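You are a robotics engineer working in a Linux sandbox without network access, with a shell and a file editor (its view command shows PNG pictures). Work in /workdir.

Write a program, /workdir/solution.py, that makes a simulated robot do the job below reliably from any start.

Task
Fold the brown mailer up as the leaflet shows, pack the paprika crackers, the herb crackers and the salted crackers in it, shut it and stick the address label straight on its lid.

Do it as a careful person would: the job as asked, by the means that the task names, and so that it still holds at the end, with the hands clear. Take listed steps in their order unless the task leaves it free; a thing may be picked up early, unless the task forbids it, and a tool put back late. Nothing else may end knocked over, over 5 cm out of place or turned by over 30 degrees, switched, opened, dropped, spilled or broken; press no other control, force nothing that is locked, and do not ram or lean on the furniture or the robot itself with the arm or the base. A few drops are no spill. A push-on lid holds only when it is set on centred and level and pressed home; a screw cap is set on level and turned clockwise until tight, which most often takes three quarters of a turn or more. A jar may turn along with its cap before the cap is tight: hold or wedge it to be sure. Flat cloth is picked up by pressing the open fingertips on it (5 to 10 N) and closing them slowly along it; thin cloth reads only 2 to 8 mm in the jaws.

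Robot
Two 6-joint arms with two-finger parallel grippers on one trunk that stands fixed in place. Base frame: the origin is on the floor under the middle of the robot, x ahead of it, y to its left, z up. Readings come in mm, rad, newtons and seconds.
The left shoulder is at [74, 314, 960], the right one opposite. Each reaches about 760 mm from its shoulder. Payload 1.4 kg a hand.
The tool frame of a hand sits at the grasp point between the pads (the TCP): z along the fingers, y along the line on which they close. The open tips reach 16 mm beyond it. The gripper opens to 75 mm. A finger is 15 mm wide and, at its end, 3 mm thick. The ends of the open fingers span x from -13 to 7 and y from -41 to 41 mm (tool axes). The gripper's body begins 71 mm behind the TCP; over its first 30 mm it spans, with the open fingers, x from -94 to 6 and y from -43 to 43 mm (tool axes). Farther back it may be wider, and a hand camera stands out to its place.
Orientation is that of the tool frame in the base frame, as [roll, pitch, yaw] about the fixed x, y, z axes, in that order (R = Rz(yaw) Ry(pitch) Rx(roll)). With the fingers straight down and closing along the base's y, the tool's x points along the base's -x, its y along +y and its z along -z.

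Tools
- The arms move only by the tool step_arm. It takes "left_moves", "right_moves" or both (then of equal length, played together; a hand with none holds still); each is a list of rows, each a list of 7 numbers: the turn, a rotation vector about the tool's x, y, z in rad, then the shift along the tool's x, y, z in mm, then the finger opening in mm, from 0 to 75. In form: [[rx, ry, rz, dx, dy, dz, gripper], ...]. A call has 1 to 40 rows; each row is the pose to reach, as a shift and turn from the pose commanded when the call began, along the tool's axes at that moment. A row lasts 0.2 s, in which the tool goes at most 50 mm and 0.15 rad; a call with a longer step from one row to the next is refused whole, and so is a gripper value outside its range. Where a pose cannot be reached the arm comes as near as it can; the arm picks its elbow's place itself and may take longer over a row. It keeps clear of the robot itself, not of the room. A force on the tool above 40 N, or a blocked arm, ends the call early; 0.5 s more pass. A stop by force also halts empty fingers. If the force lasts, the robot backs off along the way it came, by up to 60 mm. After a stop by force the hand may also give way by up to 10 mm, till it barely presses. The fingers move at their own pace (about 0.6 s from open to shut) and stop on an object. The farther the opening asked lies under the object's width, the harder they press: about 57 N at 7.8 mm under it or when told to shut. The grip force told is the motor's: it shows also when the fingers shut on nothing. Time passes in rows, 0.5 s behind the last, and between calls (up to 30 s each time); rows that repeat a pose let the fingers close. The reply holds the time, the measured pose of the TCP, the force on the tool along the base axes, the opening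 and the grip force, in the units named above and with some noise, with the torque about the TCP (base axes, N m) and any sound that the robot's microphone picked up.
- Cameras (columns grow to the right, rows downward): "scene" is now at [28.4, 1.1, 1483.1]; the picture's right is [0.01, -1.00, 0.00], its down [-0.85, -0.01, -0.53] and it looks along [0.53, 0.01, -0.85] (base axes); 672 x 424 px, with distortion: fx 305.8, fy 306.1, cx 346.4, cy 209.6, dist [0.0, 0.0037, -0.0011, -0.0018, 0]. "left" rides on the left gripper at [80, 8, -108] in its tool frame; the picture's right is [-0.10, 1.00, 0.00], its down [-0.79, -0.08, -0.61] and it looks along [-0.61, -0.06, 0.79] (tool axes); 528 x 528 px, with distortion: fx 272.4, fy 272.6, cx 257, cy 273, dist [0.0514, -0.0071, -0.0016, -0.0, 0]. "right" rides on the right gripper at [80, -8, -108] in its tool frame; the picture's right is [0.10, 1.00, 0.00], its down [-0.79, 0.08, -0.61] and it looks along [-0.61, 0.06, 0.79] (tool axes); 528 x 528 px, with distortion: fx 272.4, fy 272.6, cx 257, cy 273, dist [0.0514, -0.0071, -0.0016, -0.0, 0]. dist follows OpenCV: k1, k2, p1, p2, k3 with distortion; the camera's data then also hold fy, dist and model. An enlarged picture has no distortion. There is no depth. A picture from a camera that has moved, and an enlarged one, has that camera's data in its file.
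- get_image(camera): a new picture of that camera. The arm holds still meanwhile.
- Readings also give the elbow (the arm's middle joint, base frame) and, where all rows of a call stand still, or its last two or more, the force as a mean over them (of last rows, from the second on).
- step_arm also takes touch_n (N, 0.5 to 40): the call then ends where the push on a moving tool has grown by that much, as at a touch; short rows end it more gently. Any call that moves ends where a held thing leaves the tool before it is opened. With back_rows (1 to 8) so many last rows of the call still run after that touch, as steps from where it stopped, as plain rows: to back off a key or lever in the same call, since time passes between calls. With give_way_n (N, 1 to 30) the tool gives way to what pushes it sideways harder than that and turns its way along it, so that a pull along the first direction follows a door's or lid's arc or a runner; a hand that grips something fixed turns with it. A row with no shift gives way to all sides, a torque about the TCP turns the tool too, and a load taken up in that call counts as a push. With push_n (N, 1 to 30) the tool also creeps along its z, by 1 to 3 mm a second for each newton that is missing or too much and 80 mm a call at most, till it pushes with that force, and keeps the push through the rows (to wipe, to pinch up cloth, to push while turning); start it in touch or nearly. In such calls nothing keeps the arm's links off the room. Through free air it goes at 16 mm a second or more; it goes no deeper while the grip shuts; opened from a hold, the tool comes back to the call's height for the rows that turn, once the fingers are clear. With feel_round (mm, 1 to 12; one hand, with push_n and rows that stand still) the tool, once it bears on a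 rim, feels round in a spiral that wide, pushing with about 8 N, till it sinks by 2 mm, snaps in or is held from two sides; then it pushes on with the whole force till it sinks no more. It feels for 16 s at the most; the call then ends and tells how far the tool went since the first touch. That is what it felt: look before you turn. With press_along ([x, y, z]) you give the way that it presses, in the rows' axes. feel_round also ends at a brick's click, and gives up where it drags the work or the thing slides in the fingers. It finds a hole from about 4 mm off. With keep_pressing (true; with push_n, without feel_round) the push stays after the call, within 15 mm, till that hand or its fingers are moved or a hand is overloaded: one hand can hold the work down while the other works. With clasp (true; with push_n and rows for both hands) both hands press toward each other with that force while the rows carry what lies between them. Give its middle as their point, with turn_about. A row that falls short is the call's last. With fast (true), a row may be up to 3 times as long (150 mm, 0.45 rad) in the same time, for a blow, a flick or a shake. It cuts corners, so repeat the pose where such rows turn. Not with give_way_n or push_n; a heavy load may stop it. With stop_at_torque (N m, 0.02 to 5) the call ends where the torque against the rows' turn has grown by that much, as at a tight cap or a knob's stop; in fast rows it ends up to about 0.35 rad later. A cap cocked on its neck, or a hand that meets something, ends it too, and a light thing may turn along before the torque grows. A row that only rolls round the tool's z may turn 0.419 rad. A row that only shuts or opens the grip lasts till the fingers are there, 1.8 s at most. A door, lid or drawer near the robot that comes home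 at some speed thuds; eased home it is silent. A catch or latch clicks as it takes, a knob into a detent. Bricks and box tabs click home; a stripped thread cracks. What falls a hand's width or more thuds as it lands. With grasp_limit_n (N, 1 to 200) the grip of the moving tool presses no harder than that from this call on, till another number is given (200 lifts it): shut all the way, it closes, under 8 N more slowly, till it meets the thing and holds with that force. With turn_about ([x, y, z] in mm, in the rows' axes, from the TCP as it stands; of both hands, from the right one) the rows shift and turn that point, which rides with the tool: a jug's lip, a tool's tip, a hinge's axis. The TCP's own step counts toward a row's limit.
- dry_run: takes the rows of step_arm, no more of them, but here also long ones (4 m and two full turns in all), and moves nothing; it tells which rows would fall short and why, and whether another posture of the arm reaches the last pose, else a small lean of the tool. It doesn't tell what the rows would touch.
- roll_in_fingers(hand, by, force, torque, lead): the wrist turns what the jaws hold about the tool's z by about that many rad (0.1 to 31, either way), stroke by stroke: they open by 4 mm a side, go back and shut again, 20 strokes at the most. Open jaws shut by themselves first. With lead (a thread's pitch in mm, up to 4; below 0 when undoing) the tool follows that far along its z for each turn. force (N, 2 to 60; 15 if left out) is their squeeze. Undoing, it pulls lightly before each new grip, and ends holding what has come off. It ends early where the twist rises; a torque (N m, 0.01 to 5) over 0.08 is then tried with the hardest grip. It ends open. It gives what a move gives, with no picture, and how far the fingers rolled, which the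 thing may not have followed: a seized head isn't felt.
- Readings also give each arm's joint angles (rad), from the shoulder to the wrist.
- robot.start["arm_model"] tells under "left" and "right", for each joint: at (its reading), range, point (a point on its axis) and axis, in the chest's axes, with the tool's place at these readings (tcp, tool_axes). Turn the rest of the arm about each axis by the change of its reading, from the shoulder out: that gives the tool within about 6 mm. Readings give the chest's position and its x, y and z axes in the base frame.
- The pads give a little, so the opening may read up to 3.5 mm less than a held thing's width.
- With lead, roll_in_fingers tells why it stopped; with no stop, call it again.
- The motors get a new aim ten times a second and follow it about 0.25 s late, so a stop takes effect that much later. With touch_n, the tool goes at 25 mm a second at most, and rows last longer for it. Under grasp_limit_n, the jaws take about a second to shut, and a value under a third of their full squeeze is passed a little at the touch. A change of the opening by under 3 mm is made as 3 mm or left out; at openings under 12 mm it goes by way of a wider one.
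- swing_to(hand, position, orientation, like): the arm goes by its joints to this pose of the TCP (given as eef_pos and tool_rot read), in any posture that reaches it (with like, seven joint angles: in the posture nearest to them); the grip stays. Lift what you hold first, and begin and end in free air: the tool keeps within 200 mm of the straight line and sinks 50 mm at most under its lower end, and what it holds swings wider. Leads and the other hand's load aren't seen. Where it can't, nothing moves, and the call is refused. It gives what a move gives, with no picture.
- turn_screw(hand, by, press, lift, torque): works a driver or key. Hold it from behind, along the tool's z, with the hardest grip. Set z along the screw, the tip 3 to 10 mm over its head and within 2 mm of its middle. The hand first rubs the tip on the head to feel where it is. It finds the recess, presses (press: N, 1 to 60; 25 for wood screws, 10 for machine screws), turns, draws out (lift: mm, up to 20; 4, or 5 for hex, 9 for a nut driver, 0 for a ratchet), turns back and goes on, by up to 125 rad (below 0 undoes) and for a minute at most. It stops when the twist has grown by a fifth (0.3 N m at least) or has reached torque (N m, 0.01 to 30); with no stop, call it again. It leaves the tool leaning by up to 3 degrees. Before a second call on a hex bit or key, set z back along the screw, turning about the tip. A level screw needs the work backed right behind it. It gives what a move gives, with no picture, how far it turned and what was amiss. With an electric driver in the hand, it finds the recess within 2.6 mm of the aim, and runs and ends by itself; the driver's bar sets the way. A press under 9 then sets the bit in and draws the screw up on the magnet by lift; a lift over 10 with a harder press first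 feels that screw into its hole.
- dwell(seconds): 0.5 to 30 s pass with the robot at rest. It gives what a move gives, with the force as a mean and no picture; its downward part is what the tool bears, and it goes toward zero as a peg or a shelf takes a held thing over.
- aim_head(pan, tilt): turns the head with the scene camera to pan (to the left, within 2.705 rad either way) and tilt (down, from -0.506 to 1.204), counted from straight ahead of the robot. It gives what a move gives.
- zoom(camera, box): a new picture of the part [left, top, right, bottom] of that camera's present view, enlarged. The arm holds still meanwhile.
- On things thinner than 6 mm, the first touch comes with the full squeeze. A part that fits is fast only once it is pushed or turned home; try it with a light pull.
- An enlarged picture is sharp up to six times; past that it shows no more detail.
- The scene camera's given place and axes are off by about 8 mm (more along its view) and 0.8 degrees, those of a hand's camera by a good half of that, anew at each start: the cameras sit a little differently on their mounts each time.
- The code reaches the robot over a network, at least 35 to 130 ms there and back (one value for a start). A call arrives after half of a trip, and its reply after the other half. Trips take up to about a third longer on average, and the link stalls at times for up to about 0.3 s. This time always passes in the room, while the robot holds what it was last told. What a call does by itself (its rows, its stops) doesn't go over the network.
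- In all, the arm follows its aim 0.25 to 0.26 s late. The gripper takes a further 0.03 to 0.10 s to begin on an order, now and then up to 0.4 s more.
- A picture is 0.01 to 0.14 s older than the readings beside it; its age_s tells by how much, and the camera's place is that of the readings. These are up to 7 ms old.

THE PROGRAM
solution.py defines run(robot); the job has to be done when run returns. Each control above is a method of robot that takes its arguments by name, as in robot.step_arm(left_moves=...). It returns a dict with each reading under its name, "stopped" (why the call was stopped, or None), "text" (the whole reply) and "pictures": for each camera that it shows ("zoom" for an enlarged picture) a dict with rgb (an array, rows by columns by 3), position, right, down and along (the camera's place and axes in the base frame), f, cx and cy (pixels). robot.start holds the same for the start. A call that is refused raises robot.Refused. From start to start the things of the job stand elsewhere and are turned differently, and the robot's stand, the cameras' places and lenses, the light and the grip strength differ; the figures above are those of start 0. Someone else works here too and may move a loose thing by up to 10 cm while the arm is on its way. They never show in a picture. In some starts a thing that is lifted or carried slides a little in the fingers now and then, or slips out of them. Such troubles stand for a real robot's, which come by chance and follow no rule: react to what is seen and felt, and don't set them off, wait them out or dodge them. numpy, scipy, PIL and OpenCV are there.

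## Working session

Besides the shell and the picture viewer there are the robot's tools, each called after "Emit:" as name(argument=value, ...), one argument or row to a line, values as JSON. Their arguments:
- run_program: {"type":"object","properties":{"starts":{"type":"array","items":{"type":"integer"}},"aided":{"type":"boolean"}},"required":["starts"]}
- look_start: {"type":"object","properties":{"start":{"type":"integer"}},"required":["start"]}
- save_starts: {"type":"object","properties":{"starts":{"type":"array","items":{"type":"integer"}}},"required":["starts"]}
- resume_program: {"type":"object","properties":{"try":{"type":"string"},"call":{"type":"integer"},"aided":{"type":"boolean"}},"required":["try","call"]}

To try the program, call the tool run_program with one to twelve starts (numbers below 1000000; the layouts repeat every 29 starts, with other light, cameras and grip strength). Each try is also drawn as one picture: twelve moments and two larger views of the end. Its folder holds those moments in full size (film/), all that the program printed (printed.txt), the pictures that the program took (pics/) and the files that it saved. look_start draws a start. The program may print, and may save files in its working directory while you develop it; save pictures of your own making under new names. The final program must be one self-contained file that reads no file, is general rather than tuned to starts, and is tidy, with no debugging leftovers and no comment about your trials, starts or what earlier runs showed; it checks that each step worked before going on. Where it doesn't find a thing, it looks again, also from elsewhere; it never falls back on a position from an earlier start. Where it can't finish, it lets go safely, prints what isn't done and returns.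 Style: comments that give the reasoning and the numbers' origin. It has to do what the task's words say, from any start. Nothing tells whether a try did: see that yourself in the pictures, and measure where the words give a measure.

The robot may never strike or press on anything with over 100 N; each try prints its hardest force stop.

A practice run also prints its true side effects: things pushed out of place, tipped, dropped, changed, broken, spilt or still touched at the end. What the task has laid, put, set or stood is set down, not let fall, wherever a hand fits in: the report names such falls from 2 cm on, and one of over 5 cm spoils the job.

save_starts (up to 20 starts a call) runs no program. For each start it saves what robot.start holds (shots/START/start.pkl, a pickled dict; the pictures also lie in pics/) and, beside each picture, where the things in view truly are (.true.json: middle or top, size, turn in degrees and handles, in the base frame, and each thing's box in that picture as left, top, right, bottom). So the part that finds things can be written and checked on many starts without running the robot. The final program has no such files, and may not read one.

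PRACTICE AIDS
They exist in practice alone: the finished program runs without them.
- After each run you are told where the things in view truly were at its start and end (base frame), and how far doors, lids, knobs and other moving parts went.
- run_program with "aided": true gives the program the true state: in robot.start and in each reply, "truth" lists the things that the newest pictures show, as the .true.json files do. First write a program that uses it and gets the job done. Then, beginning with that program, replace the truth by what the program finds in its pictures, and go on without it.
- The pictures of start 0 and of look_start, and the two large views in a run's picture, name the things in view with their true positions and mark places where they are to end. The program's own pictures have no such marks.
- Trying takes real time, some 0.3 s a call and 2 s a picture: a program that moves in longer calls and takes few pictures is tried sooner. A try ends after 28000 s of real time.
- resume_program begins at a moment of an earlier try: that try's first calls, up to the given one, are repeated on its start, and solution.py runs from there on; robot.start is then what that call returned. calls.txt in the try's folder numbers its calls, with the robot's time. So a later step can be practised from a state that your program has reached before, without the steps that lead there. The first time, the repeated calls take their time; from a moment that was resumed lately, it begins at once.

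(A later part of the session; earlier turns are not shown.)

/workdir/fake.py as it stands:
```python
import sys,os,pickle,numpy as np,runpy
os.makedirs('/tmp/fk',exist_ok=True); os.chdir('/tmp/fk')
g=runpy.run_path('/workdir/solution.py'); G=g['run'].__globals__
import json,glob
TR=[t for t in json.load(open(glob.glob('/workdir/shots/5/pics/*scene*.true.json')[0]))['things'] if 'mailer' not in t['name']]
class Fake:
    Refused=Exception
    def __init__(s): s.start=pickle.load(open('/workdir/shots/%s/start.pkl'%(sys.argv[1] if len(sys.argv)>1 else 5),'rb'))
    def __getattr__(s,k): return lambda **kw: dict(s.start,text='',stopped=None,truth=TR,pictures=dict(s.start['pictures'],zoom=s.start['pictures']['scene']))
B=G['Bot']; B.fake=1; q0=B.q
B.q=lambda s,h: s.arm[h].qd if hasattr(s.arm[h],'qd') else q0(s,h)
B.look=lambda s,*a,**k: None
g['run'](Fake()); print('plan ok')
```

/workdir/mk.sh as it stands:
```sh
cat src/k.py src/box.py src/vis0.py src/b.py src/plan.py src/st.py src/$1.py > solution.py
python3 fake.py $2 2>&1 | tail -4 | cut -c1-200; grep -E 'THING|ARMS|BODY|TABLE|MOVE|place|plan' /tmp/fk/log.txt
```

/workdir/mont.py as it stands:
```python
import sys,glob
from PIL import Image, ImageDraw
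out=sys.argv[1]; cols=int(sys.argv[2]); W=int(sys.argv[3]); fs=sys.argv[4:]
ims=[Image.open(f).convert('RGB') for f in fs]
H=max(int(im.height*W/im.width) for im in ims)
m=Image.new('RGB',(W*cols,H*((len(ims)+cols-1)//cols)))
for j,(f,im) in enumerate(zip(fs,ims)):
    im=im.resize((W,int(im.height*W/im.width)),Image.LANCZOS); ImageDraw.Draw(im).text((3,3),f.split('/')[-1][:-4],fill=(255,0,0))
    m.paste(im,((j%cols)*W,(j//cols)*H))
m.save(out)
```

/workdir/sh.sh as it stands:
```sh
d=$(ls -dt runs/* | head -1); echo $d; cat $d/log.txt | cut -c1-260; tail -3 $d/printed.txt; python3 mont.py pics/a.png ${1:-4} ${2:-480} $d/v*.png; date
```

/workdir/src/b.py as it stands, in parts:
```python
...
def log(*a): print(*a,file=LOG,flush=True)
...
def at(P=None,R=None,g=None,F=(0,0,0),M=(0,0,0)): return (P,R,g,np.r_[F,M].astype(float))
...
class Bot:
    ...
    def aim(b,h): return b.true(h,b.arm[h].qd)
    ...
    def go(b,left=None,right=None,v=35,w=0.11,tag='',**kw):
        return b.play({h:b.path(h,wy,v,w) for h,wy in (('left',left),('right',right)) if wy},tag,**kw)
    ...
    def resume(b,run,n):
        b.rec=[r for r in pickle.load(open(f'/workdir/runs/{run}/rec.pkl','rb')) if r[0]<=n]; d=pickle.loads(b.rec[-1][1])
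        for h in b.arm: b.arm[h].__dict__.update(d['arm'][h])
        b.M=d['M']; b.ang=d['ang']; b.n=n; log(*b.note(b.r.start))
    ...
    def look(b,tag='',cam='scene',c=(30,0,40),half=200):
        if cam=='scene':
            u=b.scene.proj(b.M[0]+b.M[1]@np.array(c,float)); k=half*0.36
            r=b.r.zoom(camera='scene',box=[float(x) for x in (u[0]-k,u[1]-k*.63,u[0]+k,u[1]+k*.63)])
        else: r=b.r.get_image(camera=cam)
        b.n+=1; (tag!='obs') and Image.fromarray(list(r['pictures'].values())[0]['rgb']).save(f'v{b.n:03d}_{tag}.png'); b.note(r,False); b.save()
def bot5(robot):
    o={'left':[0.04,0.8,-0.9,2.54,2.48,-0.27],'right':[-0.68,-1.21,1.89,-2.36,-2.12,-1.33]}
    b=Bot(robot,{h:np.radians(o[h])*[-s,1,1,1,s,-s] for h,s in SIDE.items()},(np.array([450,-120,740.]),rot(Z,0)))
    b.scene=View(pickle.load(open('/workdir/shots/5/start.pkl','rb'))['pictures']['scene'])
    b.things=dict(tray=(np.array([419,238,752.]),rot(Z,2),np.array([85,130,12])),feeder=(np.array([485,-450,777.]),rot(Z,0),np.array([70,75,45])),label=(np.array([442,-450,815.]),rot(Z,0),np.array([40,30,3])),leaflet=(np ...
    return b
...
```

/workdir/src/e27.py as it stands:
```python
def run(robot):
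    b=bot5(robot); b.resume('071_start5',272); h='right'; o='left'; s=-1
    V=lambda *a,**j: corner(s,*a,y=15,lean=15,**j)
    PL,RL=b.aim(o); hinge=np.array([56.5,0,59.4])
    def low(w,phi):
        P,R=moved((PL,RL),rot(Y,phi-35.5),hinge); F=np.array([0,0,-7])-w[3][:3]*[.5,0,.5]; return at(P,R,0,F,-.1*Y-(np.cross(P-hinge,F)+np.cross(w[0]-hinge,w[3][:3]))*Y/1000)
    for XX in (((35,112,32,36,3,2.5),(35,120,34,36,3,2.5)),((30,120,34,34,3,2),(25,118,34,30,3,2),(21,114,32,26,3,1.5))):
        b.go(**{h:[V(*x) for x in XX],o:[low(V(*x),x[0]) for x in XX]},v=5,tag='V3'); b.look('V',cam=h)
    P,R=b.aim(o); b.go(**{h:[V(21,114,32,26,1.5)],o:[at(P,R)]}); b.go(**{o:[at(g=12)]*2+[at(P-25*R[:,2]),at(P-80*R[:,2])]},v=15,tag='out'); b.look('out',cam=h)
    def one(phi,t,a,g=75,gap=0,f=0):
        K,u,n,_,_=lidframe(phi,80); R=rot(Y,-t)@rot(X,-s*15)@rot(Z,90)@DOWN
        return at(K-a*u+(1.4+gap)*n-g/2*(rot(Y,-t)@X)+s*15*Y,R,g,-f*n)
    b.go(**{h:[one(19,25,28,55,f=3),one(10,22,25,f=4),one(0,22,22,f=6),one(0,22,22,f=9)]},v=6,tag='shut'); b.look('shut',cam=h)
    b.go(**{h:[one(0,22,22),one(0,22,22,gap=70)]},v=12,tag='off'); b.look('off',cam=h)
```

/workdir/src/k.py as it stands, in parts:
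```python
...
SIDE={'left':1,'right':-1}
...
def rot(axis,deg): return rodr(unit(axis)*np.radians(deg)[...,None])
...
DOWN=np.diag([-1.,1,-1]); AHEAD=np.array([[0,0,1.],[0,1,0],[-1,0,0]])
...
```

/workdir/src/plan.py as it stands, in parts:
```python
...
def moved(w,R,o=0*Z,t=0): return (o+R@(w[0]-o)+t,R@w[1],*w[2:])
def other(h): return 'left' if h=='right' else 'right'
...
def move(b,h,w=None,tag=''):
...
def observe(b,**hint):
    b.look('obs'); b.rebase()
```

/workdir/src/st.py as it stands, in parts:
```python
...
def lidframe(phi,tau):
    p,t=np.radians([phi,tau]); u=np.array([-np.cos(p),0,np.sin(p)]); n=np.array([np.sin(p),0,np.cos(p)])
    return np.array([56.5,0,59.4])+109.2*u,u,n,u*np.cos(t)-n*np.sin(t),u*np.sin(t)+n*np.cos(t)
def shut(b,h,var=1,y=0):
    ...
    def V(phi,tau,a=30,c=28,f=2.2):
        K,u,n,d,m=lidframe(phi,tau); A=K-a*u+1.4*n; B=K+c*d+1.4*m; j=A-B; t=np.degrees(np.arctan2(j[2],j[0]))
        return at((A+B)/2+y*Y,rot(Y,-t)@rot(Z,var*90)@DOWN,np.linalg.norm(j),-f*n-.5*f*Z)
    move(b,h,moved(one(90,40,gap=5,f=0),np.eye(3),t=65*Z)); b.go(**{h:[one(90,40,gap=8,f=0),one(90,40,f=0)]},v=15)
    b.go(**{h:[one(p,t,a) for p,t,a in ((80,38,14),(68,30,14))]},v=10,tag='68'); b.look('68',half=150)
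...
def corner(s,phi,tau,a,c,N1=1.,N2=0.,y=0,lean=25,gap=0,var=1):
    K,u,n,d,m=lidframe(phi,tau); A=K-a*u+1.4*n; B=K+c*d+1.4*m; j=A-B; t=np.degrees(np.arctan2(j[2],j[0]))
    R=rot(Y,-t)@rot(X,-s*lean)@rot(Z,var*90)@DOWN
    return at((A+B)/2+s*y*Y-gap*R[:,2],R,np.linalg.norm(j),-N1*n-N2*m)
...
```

Emit:
resume_program(
  try="071_start5",
  call=272,
  aided=true,
)

```text
start 5: the program crashed; ended at 532 s after 2 calls; force stops 0; side effects: mailer lid is still touched; mailer flap is still touched; mailer left dust is still touched; picture: runs/072_start5/film.png
truly, at the start (base frame, mm): brown mailer middle [450.0, -120.0, 741.0], turned -90.0 degrees; paprika crackers middle [415.0, 313.0, 753.0], turned -174.0 degrees; brown mailer inside top [454.0, -120.0, 743.0], turned -90.0 degrees; herb crackers middle [419.0, 238.0, 753.0], turned 179.0 degrees; salted crackers middle [422.0, 163.0, 753.0], turned -175.0 degrees; address label middle [442.0, -450.0, 815.0], turned -90.0 degrees; brown mailer right front ear middle [366.0, -240.0, 741.0], turned to -0.0 degrees (shut 90.0, open 0.0); brown mailer front wall middle [365.0, -120.0, 741.0], turned to 0.0 degrees (shut 90.0, open 0.0); brown mailer right outer wall middle [450.0, -248.0, 741.0], turned to -0.0 degrees (shut 90.0, open 0.0); brown mailer right wall top middle [450.0, -280.0, 741.0], turned to 0.0 degrees (shut 90.0, open 0.0); brown mailer right inner wall middle [450.0, -312.0, 741.0], turned to 0.0 degrees (shut 90.0, open 0.0); brown mailer left front ear middle [366.0, 0.0, 741.0], turned to -0.0 degrees (shut 90.0, open 0.0); brown mailer right back ear middle [534.0, -240.0, 741.0], turned to 0.0 degrees (shut 90.0, open 0.0); brown mailer back wall middle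 [536.0, -120.0, 741.0], turned to -0.0 degrees (shut 90.0, open 0.0); brown mailer left outer wall middle [450.0, 8.0, 741.0], turned to -0.0 degrees (shut 90.0, open 0.0); brown mailer left wall top middle [450.0, 40.0, 741.0], turned to 0.0 degrees (shut 90.0, open 0.0)
truly, at the end (base frame, mm): brown mailer middle [428.0, -13.0, 741.0], turned -83.0 degrees; herb crackers middle [443.0, -64.0, 752.0], turned -175.0 degrees; brown mailer left lid wing middle [427.0, 54.0, 828.0], turned to 172.0 degrees (shut 90.0, open 0.0); brown mailer tuck flap middle [385.0, -18.0, 836.0], turned to 106.5 degrees (shut 90.0, open 0.0); brown mailer left wall top middle [416.0, 82.0, 799.0], turned to 92.8 degrees (shut 90.0, open 0.0); brown mailer lid middle [437.0, -11.0, 830.0], turned to 54.7 degrees (shut 90.0, open 0.0); brown mailer left inner wall middle [417.0, 78.0, 771.0], turned to 86.5 degrees (shut 90.0, open 0.0); brown mailer left outer wall middle [416.0, 85.0, 771.0], turned to 89.5 degrees (shut 90.0, open 0.0); brown mailer right lid wing middle [435.0, -95.0, 814.0], turned to 102.5 degrees (shut 90.0, open 0.0); brown mailer front wall middle [371.0, -19.0, 770.0], turned to 89.5 degrees (shut 90.0, open 0.0); brown mailer right wall top middle [439.0, -107.0, 799.0], turned to 92.5 degrees (shut 90.0, open 0.0); brown mailer back wall middle [483.0, -6.0, 771.0], turned to 91.3 degrees (shut 90.0, open 0.0); brown mailer right front ear middle [407.0, -111.0, 769.0], turned to 89.5 degrees (shut 90.0, open 0.0); brown mailer right inner wall middle [438.0, -103.0, 771.0], turned to 86.8 degrees (shut 90.0, open 0.0); brown mailer right outer wall middle [439.0, -110.0, 771.0], turned to 89.5 degrees (shut 90.0, open 0.0); order tray middle [419.0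, 238.0, 746.0], turned -178.0 degrees
truly, parts that move: brown mailer right front ear turns from 90 (shut) to 0 (open) degrees: -0 at the start, -0 to 89.5 on the way, 89.5 at the end; brown mailer front wall turns from 90 (shut) to 0 (open) degrees: 0 at the start, 0 to 89.5 on the way, 89.5 at the end; brown mailer right outer wall turns from 90 (shut) to 0 (open) degrees: -0 at the start, -0 to 89.5 on the way, 89.5 at the end; brown mailer right wall top turns from 90 (shut) to 0 (open) degrees: 0 at the start, 0 to 92.5 on the way, 92.5 at the end; brown mailer right inner wall turns from 90 (shut) to 0 (open) degrees: 0 at the start, 0 to 86.8 on the way, 86.8 at the end; brown mailer left front ear turns from 90 (shut) to 0 (open) degrees: -0 at the start, -0 to -0 on the way, -0 at the end; brown mailer right back ear turns from 90 (shut) to 0 (open) degrees: 0 at the start, 0 to 0 on the way, 0 at the end; brown mailer back wall turns from 90 (shut) to 0 (open) degrees: -0 at the start, -0 to 91.3 on the way, 91.3 at the end
Traceback (most recent call last):
  File "solution.py", line 579, in run
    b.go(**{h:[V(*x) for x in XX],o:[low(V(*x),x[0]) for x in XX]},v=5,tag='V3'); b.look('V',cam=h)
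    ~~~~^^^^^^^^^^^^^^^^^^^^^^^^^^^^^^^^^^^^^^^^^^^^^^^^^^^^^^^^^^^^^^^^^^^^^^^^
  File "solution.py", line 174, in go
    return b.play({h:b.path(h,wy,v,w) for h,wy in (('left',left),('right',right)) if wy},tag,**kw)
                     ~~~~~~^^^^^^^^^^
  File "solution.py", line 155, in path
    q1=b.solve(h,P+(P1-P)*k/n,R@rodr(rv*k/n)); sg=np.clip(sg+(q1-q)/np.radians(0.08),-1,1); q=q1; Wk=W+(W1-W)*k/n
  File "solution.py", line 147, in solve
    if sl<0.01: raise RuntimeError(f'unreachable {h} {P} {np.degrees(q)}')
                ^^^^^^^^^^^^^^^^^^^^^^^^^^^^^^^^^^^^^^^^^^^^^^^^^^^^^^^^^^
RuntimeError: unreachable left [-9.6 52.1 80.5] [-20.1  47.1  55.8 -87.8 -54.8  74.6]
```

```bash
cd /workdir && bash sh.sh 3 480
```

```text
runs/072_start5
box=0,-1,1,7,0 bw=91 fw=90 l=54 liw=86 llw=172 low=90 lwt=93 rfe=90 riw=87 rlw=102 row=90 rwt=92 tf=95
273 V3 L e8,4,-4 F2,1,4 g6.5 R e-7,-3,5 F-3,-1,8 g37.1 | tf=106
    if sl<0.01: raise RuntimeError(f'unreachable {h} {P} {np.degrees(q)}')
                ^^^^^^^^^^^^^^^^^^^^^^^^^^^^^^^^^^^^^^^^^^^^^^^^^^^^^^^^^^
RuntimeError: unreachable left [-9.6 52.1 80.5] [-20.1  47.1  55.8 -87.8 -54.8  74.6]
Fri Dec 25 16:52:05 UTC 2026
```

View /workdir/pics/a.png

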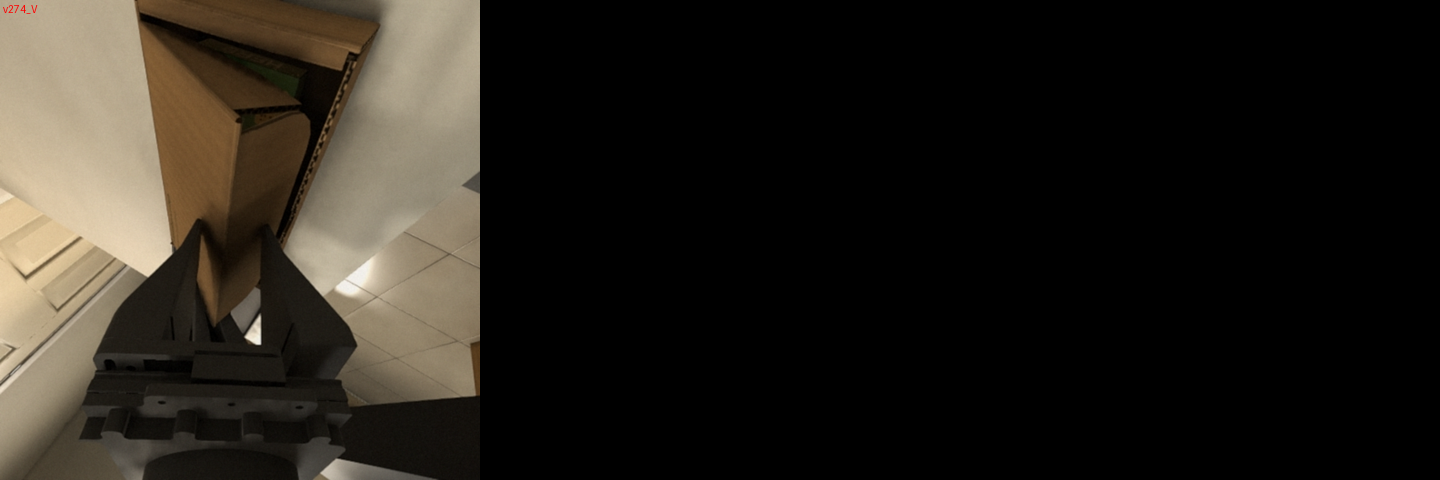

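```bash
cd /workdir && python3 - <<'E'
s=open('src/e27.py').read()
s=s.replace("b.resume('071_start5',272)","b.resume('072_start5',274)").replace("return at(P,R,0,F,","R=rot(Y,max(phi,31)-35.5)@RL; return at(P,R,12,F,").replace("(((35,112,32,36,3,2.5),(35,120,34,36,3,2.5)),((30,120,34,34,3,2),(25,118,34,30,3,2),(21,114,32,26,3,1.5)))","(((30,120,34,34,3,2),(25,118,34,30,3,2),(21,114,32,26,3,1.5)),)")
open('src/e27.py','w').write(s)
E
bash mk.sh e27
```

```text
  File "/workdir/solution.py", line 147, in solve
    if sl<0.01: raise RuntimeError(f'unreachable {h} {P} {np.degrees(q)}')
                ^^^^^^^^^^^^^^^^^^^^^^^^^^^^^^^^^^^^^^^^^^^^^^^^^^^^^^^^^^
RuntimeError: unreachable left [-11.8  52.1  72.3] [-20.1  48.3  55.3 -87.7 -55.2  72.3]
```

```bash
cd /workdir && sed -i 's/R=rot(Y,max(phi,31)-35.5)@RL/R=rot(X,-.4*(35.5-phi))@RL/' src/e27.py && bash mk.sh e27
```

```text
  File "/workdir/solution.py", line 147, in solve
    if sl<0.01: raise RuntimeError(f'unreachable {h} {P} {np.degrees(q)}')
                ^^^^^^^^^^^^^^^^^^^^^^^^^^^^^^^^^^^^^^^^^^^^^^^^^^^^^^^^^^
RuntimeError: unreachable left [-8.9 52.1 82.8] [-19.1  46.8  54.7 -87.9 -57.2  65.8]
```

```bash
cd /workdir && sed -i 's/R=rot(X,-.4\*(35.5-phi))@RL/R=rot(X,.25*(35.5-phi))@rot(Y,.4*(phi-35.5))@RL/' src/e27.py && bash mk.sh e27
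```

```text
plan ok
```

Emit:
resume_program(
  try="072_start5",
  call=274,
  aided=true,
)

```text
start 5: the program ran to its end; ended at 542 s after 9 calls; force stops 0; side effects: mailer lid is still touched; mailer left dust is still touched; picture: runs/073_start5/film.png
truly, at the start (base frame, mm): brown mailer middle [450.0, -120.0, 741.0], turned -90.0 degrees; paprika crackers middle [415.0, 313.0, 753.0], turned -174.0 degrees; brown mailer inside top [454.0, -120.0, 743.0], turned -90.0 degrees; herb crackers middle [419.0, 238.0, 753.0], turned 179.0 degrees; salted crackers middle [422.0, 163.0, 753.0], turned -175.0 degrees; address label middle [442.0, -450.0, 815.0], turned -90.0 degrees; brown mailer right front ear middle [366.0, -240.0, 741.0], turned to -0.0 degrees (shut 90.0, open 0.0); brown mailer front wall middle [365.0, -120.0, 741.0], turned to 0.0 degrees (shut 90.0, open 0.0); brown mailer right outer wall middle [450.0, -248.0, 741.0], turned to -0.0 degrees (shut 90.0, open 0.0); brown mailer right wall top middle [450.0, -280.0, 741.0], turned to 0.0 degrees (shut 90.0, open 0.0); brown mailer right inner wall middle [450.0, -312.0, 741.0], turned to 0.0 degrees (shut 90.0, open 0.0); brown mailer left front ear middle [366.0, 0.0, 741.0], turned to -0.0 degrees (shut 90.0, open 0.0); brown mailer right back ear middle [534.0, -240.0, 741.0], turned to 0.0 degrees (shut 90.0, open 0.0); brown mailer back wall middle [536.0, -120.0, 741.0], turned to -0.0 degrees (shut 90.0, open 0.0); brown mailer left outer wall middle [450.0, 8.0, 741.0], turned to -0.0 degrees (shut 90.0, open 0.0); brown mailer left wall top middle [450.0, 40.0, 741.0], turned to 0.0 degrees (shut 90.0, open 0.0)
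truly, at the end (base frame, mm): brown mailer middle [422.0, 10.0, 741.0], turned -79.0 degrees; herb crackers middle [442.0, -42.0, 752.0], turned -170.0 degrees; salted crackers middle [434.0, 6.0, 752.0], turned -165.0 degrees; brown mailer left lid wing middle [411.0, 76.0, 818.0], turned to 162.1 degrees (shut 90.0, open 0.0); brown mailer tuck flap middle [357.0, -3.0, 836.0], turned to 54.7 degrees (shut 90.0, open 0.0); brown mailer left wall top middle [404.0, 103.0, 799.0], turned to 92.8 degrees (shut 90.0, open 0.0); brown mailer left inner wall middle [404.0, 99.0, 771.0], turned to 86.5 degrees (shut 90.0, open 0.0); brown mailer left outer wall middle [403.0, 106.0, 771.0], turned to 89.5 degrees (shut 90.0, open 0.0); brown mailer lid middle [427.0, 11.0, 824.0], turned to 62.4 degrees (shut 90.0, open 0.0); brown mailer front wall middle [366.0, -1.0, 770.0], turned to 90.4 degrees (shut 90.0, open 0.0); brown mailer right lid wing middle [433.0, -72.0, 806.0], turned to 102.4 degrees (shut 90.0, open 0.0); brown mailer right wall top middle [440.0, -84.0, 799.0], turned to 92.4 degrees (shut 90.0, open 0.0); brown mailer right front ear middle [409.0, -90.0, 769.0], turned to 89.5 degrees (shut 90.0, open 0.0); brown mailer back wall middle [476.0, 20.0, 771.0], turned to 91.3 degrees (shut 90.0, open 0.0); brown mailer right inner wall middle [439.0, -80.0, 771.0], turned to 86.9 degrees (shut 90.0, open 0.0); brown mailer right outer wall middle [440.0, -87.0, 771.0], turned to 89.5 degrees (shut 90.0, open 0.0)
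truly, parts that move: brown mailer right front ear turns from 90 (shut) to 0 (open) degrees: -0 at the start, -0 to 89.5 on the way, 89.5 at the end; brown mailer front wall turns from 90 (shut) to 0 (open) degrees: 0 at the start, 0 to 90.4 on the way, 90.4 at the end; brown mailer right outer wall turns from 90 (shut) to 0 (open) degrees: -0 at the start, -0 to 89.5 on the way, 89.5 at the end; brown mailer right wall top turns from 90 (shut) to 0 (open) degrees: 0 at the start, 0 to 92.5 on the way, 92.4 at the end; brown mailer right inner wall turns from 90 (shut) to 0 (open) degrees: 0 at the start, 0 to 86.9 on the way, 86.9 at the end; brown mailer left front ear turns from 90 (shut) to 0 (open) degrees: -0 at the start, -0 to -0 on the way, -0 at the end; brown mailer right back ear turns from 90 (shut) to 0 (open) degrees: 0 at the start, 0 to 0 on the way, 0 at the end; brown mailer back wall turns from 90 (shut) to 0 (open) degrees: -0 at the start, -0 to 91.3 on the way, 91.3 at the end
```

```bash
cd /workdir && bash sh.sh 4 420
```

```text
runs/073_start5
box=0,-1,1,7,0 bw=91 fw=90 l=55 liw=86 llw=172 low=90 lwt=93 rfe=90 riw=87 rlw=102 row=90 rwt=92 tf=106
275 V3 L e7,6,-2 F1,2,4 g13.9 R e-3,-4,4 F-4,-2,8 g34.5 | box=4,1,2,11,0 l=68 llw=165 tf=93
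278 out L e13,-39,-12 F0,-1,-1 g12.0 | box=5,28,1,15,0 stopped in row 6 (right hand): the held thing left the tool; the commanded pose is now the measured one
280 shut R e22,11,22 F-4,-2,15 g75.0 | tf=55
282 off R e7,1,-30 F0,1,0 g75.0 | box=-3,23,1,11,0 l=62 llw=162 stopped in row 6 (left hand): the held thing left the tool; the commanded pose is now the measured one
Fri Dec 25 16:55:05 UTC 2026
```

View /workdir/pics/a.png

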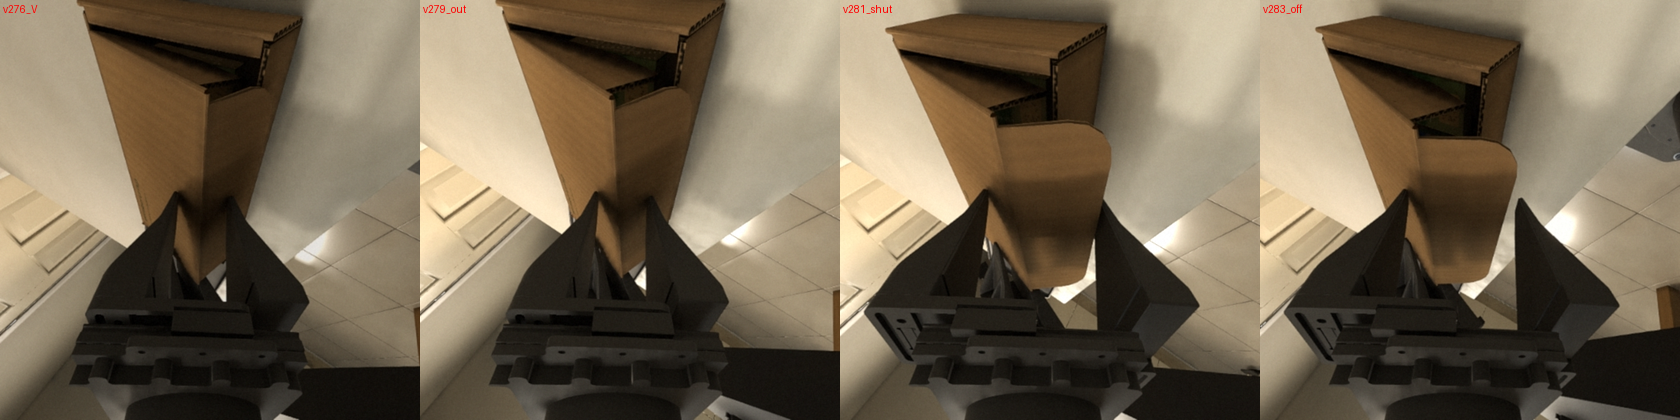

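```bash
cd /workdir && cat >> src/st.py <<'E'
def stop(s,gap=0,f=0,z=42,y=0): return at([61+3+gap,s*y,z],rot(Y,-8)@rot(X,-s*48)@rot(Z,-s*90)@DOWN,0,[-f,0,0])
def knee(b,h,y=10):
    o=other(h); s=SIDE[h]; t0=b.ang['tf']; p0=90-b.ang['l']
    def V(phi,tau,a,c,F,**k): w=corner(s,phi,tau,a,c,y=y,lean=15,**k); return at(*w[:3],[F[0],0,-F[1]])
    move(b,h,V(p0,t0,24,40,(0,0),gap=40)); b.go(**{h:[V(p0,t0,24,40,(0,0),gap=4)]},v=20)
    b.go(**{h:[V(p0,t0,24,40,(0,1)),V(50,t0+8,24,40,(0,2)),V(38,t0+12,24,40,(0,2))]},v=8,tag='down'); b.look('down',cam=h); b.ang['l']=52
    move(b,o,stop(-s,25,y=-y)); b.go(**{o:[stop(-s,2,y=-y)]},v=10)
    XX=((37,80,25,39,(1,2)),(36,92,27,38,(2.5,2)),(35,102,30,37,(3.5,1.5)),(35,110,32,36,(4.5,1.5)))
    b.go(**{h:[V(*x) for x in XX],o:[stop(-s,0,x[4][0],y=-y) for x in XX]},v=5,tag='fold'); b.look('fold',cam=h)
    XX=((29,110,32,34,(4.5,2)),(24,110,32,30,(4.5,2)),(19,108,30,25,(4,2.5)))
    b.go(**{h:[V(*x) for x in XX],o:[stop(-s,0,x[4][0],y=-y) for x in XX]},v=5,tag='in'); b.look('in',cam=h)
    def one(phi,t,a,g=75,gap=0,f=0):
        K,u,n,_,_=lidframe(phi,80); R=rot(Y,-t)@rot(X,-s*15)@rot(Z,90)@DOWN
        return at(K-a*u+(1.4+gap)*n-g/2*(rot(Y,-t)@X)+s*y*Y,R,g,-f*n)
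    b.go(**{h:[V(19,108,30,25,(0,2.5)),one(19,25,28,55,f=3),one(10,22,25,f=4),one(0,22,22,f=6),one(0,22,22,f=9)],o:[stop(-s,0,y=-y)]*2+[stop(-s,15,y=-y)]},v=6,tag='shut'); b.look('shut',cam=h)
    b.go(**{h:[one(0,22,22),one(0,22,22,gap=70)]},v=12,tag='off'); b.look('off',cam=h)
E
cat > src/e28.py <<E
def run(robot):
    b=bot5(robot); b.resume('072_start5',274); h='right'; o='left'
    P,R=b.aim(h); b.go(right=[at(P-60*R[:,2],R,60)],left=[at(F=[0,0,-4])],v=15,tag='back'); move(b,h)
    w=moved(at(*b.aim(o)),rot(Y,35),np.array([56.5,0,59.4])); P,R=w[:2]
    b.go(left=[w]); b.go(left=[at(P-12*X,g=36)]*3+[at(P-12*X-90*R[:,2])],v=15,tag='out'); b.ang.update(l=27,tf=55,llw=103); move(b,o); observe(b); log(b.ang)
    knee(b,h); move(b,h); move(b,o); b.look('end',half=150); log(b.ang)
E
bash mk.sh e28; cut -c1-200 /tmp/fk/log.txt
```

```text
  File "/workdir/solution.py", line 147, in solve
    if sl<0.01: raise RuntimeError(f'unreachable {h} {P} {np.degrees(q)}')
                ^^^^^^^^^^^^^^^^^^^^^^^^^^^^^^^^^^^^^^^^^^^^^^^^^^^^^^^^^^
RuntimeError: unreachable right [ 11.6 -20.4 183.8] [ 30.3  70.2 -76.2 116.5  24.8 -67.4]

275 back L e0,0,0 F0,0,1 g75.0 R e0,0,0 F0,0,0 g75.0 | NEAR l:l -5@0 NEAR l:tf -5@0 NEAR l:llw -5@0
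277  L e0,0,0 F0,0,1 g75.0 | NEAR l:l -5@0 NEAR l:tf -2@0 NEAR l:llw -5@0
278 out L e0,0,0 F0,0,1 g75.0 | NEAR l:l 4@0 NEAR l:llw 5@0
{'fw': 89.5, 'bw': 91.3, 'riw': 86.8, 'rfe': 89.5, 'rwt': 92.5, 'row': 89.5, 'rlw': 102.5, 'rbe': 89.5, 'l': 27, 'tf': 55, 'lfe': 89.5, 'low': 89.5, 'lwt': 92.8, 'lbe': 89.5, 'liw': 86.5, 'llw': 103}
```

```bash
cd /workdir && python3 - <<'E'
s=open('src/st.py').read()
s=s.replace("""t=np.degrees(np.arctan2(j[2],j[0]))
    R=rot(Y,-t)@rot(X,-s*lean)@rot(Z,var*90)@DOWN
    return at((A+B)/2+s*y*Y""","""t=max(6,np.degrees(np.arctan2(j[2],j[0])))
    R=rot(Y,-t)@rot(X,-s*lean)@rot(Z,var*90)@DOWN
    return at(B+np.linalg.norm(j)/2*(rot(Y,-t)@X)+s*y*Y""")
open('src/st.py','w').write(s)
E
bash mk.sh e28; cut -c1-200 /tmp/fk/log.txt | tail -12
```

```text
plan ok
MOVE left  gap 5
MOVE right  gap 7
278 out L e0,0,0 F0,0,1 g75.0 | NEAR l:l 4@0 NEAR l:llw 5@0
{'fw': 89.5, 'bw': 91.3, 'riw': 86.8, 'rfe': 89.5, 'rwt': 92.5, 'row': 89.5, 'rlw': 102.5, 'rbe': 89.5, 'l': 27, 'tf': 55, 'lfe': 89.5, 'low': 89.5, 'lwt': 92.8, 'lbe': 89.5, 'liw': 86.5, 'llw': 103}
281  R e0,0,0 F0,0,0 g75.0 | NEAR r:tf 6@1
282 down R e0,0,0 F0,0,0 g75.0 | NEAR r:l -2@5 NEAR r:tf -3@8
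MOVE left  gap 5
284  L e0,0,0 F0,0,1 g75.0 | NEAR l:bw -1@2 NEAR l:l -1@2
285 fold L e0,0,0 F0,0,1 g75.0 R e0,0,0 F0,0,0 g75.0 | NEAR l:bw -3@0 NEAR l:l -3@0 NEAR r:l 0@6 NEAR r:tf -4@3
286 in L e0,0,0 F0,0,1 g75.0 R e0,0,0 F0,0,0 g75.0 | NEAR l:bw -3@0 NEAR l:l -3@0 NEAR r:l -5@5 NEAR r:tf -5@5
287 shut L e0,0,0 F0,0,1 g75.0 R e0,0,0 F0,0,0 g75.0 | NEAR l:bw -3@0 NEAR l:l -3@0 NEAR r:fw 6@1 NEAR r:l -5@0 NEAR r:tf -7@7
288 off R e0,0,0 F0,0,0 g75.0 | NEAR r:l -2@5 NEAR r:tf -4@3
MOVE right  gap 7
{'fw': 89.5, 'bw': 91.3, 'riw': 86.8, 'rfe': 89.5, 'rwt': 92.5, 'row': 89.5, 'rlw': 102.5, 'rbe': 89.5, 'l': 52, 'tf': 55, 'lfe': 89.5, 'low': 89.5, 'lwt': 92.8, 'lbe': 89.5, 'liw': 86.5, 'llw': 103}
```

Emit:
resume_program(
  try="072_start5",
  call=274,
  aided=true,
)

```text
start 5: the program ran to its end; ended at 576 s after 23 calls; force stops 0; side effects: none; picture: runs/074_start5/film.png
truly, at the start (base frame, mm): brown mailer middle [450.0, -120.0, 741.0], turned -90.0 degrees; paprika crackers middle [415.0, 313.0, 753.0], turned -174.0 degrees; brown mailer inside top [454.0, -120.0, 743.0], turned -90.0 degrees; herb crackers middle [419.0, 238.0, 753.0], turned 179.0 degrees; salted crackers middle [422.0, 163.0, 753.0], turned -175.0 degrees; address label middle [442.0, -450.0, 815.0], turned -90.0 degrees; brown mailer right front ear middle [366.0, -240.0, 741.0], turned to -0.0 degrees (shut 90.0, open 0.0); brown mailer front wall middle [365.0, -120.0, 741.0], turned to 0.0 degrees (shut 90.0, open 0.0); brown mailer right outer wall middle [450.0, -248.0, 741.0], turned to -0.0 degrees (shut 90.0, open 0.0); brown mailer right wall top middle [450.0, -280.0, 741.0], turned to 0.0 degrees (shut 90.0, open 0.0); brown mailer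 right inner wall middle [450.0, -312.0, 741.0], turned to 0.0 degrees (shut 90.0, open 0.0); brown mailer left front ear middle [366.0, 0.0, 741.0], turned to -0.0 degrees (shut 90.0, open 0.0); brown mailer right back ear middle [534.0, -240.0, 741.0], turned to 0.0 degrees (shut 90.0, open 0.0); brown mailer back wall middle [536.0, -120.0, 741.0], turned to -0.0 degrees (shut 90.0, open 0.0); brown mailer left outer wall middle [450.0, 8.0, 741.0], turned to -0.0 degrees (shut 90.0, open 0.0); brown mailer left wall top middle [450.0, 40.0, 741.0], turned to 0.0 degrees (shut 90.0, open 0.0)
truly, at the end (base frame, mm): brown mailer middle [406.0, -26.0, 741.0], turned -89.0 degrees; address label middle [442.0, -450.0, 815.0], turned -90.0 degrees; order tray middle [419.0, 238.0, 746.0], turned -178.0 degrees; brown mailer right wall top middle [407.0, -121.0, 799.0], turned to 92.4 degrees (shut 90.0, open 0.0); brown mailer right front ear middle [375.0, -122.0, 770.0], turned to 89.5 degrees (shut 90.0, open 0.0); label feeder middle [485.0, -450.0, 777.0], turned -90.0 degrees; brown mailer left wall top middle [404.0, 69.0, 799.0], turned to 92.7 degrees (shut 90.0, open 0.0); brown mailer right outer wall middle [407.0, -125.0, 771.0], turned to 89.5 degrees (shut 90.0, open 0.0); brown mailer right inner wall middle [407.0, -118.0, 771.0], turned to 86.9 degrees (shut 90.0, open 0.0); brown mailer right lid wing middle [407.0, -109.0, 776.0], turned to 102.4 degrees (shut 90.0, open 0.0); brown mailer left outer wall middle [404.0, 72.0, 771.0], turned to 89.5 degrees (shut 90.0, open 0.0); brown mailer left inner wall middle [404.0, 65.0, 771.0], turned to 86.6 degrees (shut 90.0, open 0.0); brown mailer left lid wing middle [404.0, 56.0, 776.0], turned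 to 103.2 degrees (shut 90.0, open 0.0); brown mailer front wall middle [349.0, -27.0, 770.0], turned to 89.2 degrees (shut 90.0, open 0.0); brown mailer lid middle [406.0, -26.0, 797.0], turned to 91.2 degrees (shut 90.0, open 0.0); brown mailer tuck flap middle [352.0, -27.0, 769.0], turned to 88.4 degrees (shut 90.0, open 0.0)
truly, parts that move: brown mailer right front ear turns from 90 (shut) to 0 (open) degrees: -0 at the start, -0 to 89.5 on the way, 89.5 at the end; brown mailer front wall turns from 90 (shut) to 0 (open) degrees: 0 at the start, 0 to 89.5 on the way, 89.2 at the end; brown mailer right outer wall turns from 90 (shut) to 0 (open) degrees: -0 at the start, -0 to 89.5 on the way, 89.5 at the end; brown mailer right wall top turns from 90 (shut) to 0 (open) degrees: 0 at the start, 0 to 92.5 on the way, 92.4 at the end; brown mailer right inner wall turns from 90 (shut) to 0 (open) degrees: 0 at the start, 0 to 86.9 on the way, 86.9 at the end; brown mailer left front ear turns from 90 (shut) to 0 (open) degrees: -0 at the start, -0 to 89.5 on the way, 89.5 at the end; brown mailer right back ear turns from 90 (shut) to 0 (open) degrees: 0 at the start, 0 to 0 on the way, 0 at the end; brown mailer back wall turns from 90 (shut) to 0 (open) degrees: -0 at the start, -0 to 91.3 on the way, 91.2 at the end
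```

```bash
cd /workdir && bash sh.sh 3 480
```

```text
runs/074_start5
box=0,-1,1,7,0 bw=91 fw=90 l=55 liw=86 llw=172 low=90 lwt=93 rfe=90 riw=87 rlw=102 row=90 rwt=92 tf=106
275 back L e8,4,-2 F1,1,3 g6.4 R e-1,1,-2 F1,0,0 g60.1 | tf=55
278 out L e3,-1,4 F0,1,0 g36.3 | box=-11,-12,1,1,0 l=24 llw=104
280 rebase [419. -25.] 1.0
{'fw': 89.5, 'bw': 90.1, 'riw': 86.9, 'rfe': 89.5, 'rwt': 92.4, 'row': 89.5, 'rlw': 102.4, 'rbe': 89.5, 'l': 24.1, 'tf': 54.9, 'lfe': 89.5, 'low': 89.5, 'lwt': 92.8, 'lbe': 89.5, 'liw': 86.5, 'llw': 103.5}
283 down R e-3,-2,-4 F2,1,1 g57.2 | l=56 tf=62
MOVE left  gap 3
287 fold L e-5,-2,4 F4,0,0 g0.0 R e1,-4,1 F-4,1,2 g41.9 | tf=110
289 in L e-4,-3,4 F3,1,-1 g0.0 R e5,-4,4 F-4,-1,4 g35.6 | l=66 tf=116
291 shut L e4,-2,6 F-1,0,0 g0.0 R e-1,-3,-3 F0,-1,9 g75.0 | box=-13,-1,1,1,0 l=91 lfe=90 tf=88
293 off R e0,-1,0 F0,0,0 g74.9 |
{'fw': 89.2, 'bw': 91.2, 'riw': 86.9, 'rfe': 89.5, 'rwt': 92.4, 'row': 89.5, 'rlw': 102.4, 'rbe': 89.5, 'l': 91.2, 'tf': 88.4, 'lfe': 89.5, 'low': 89.5, 'lwt': 92.7, 'lbe': 89.5, 'liw': 86.6, 'llw': 103.2}
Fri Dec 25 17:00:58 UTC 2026
```

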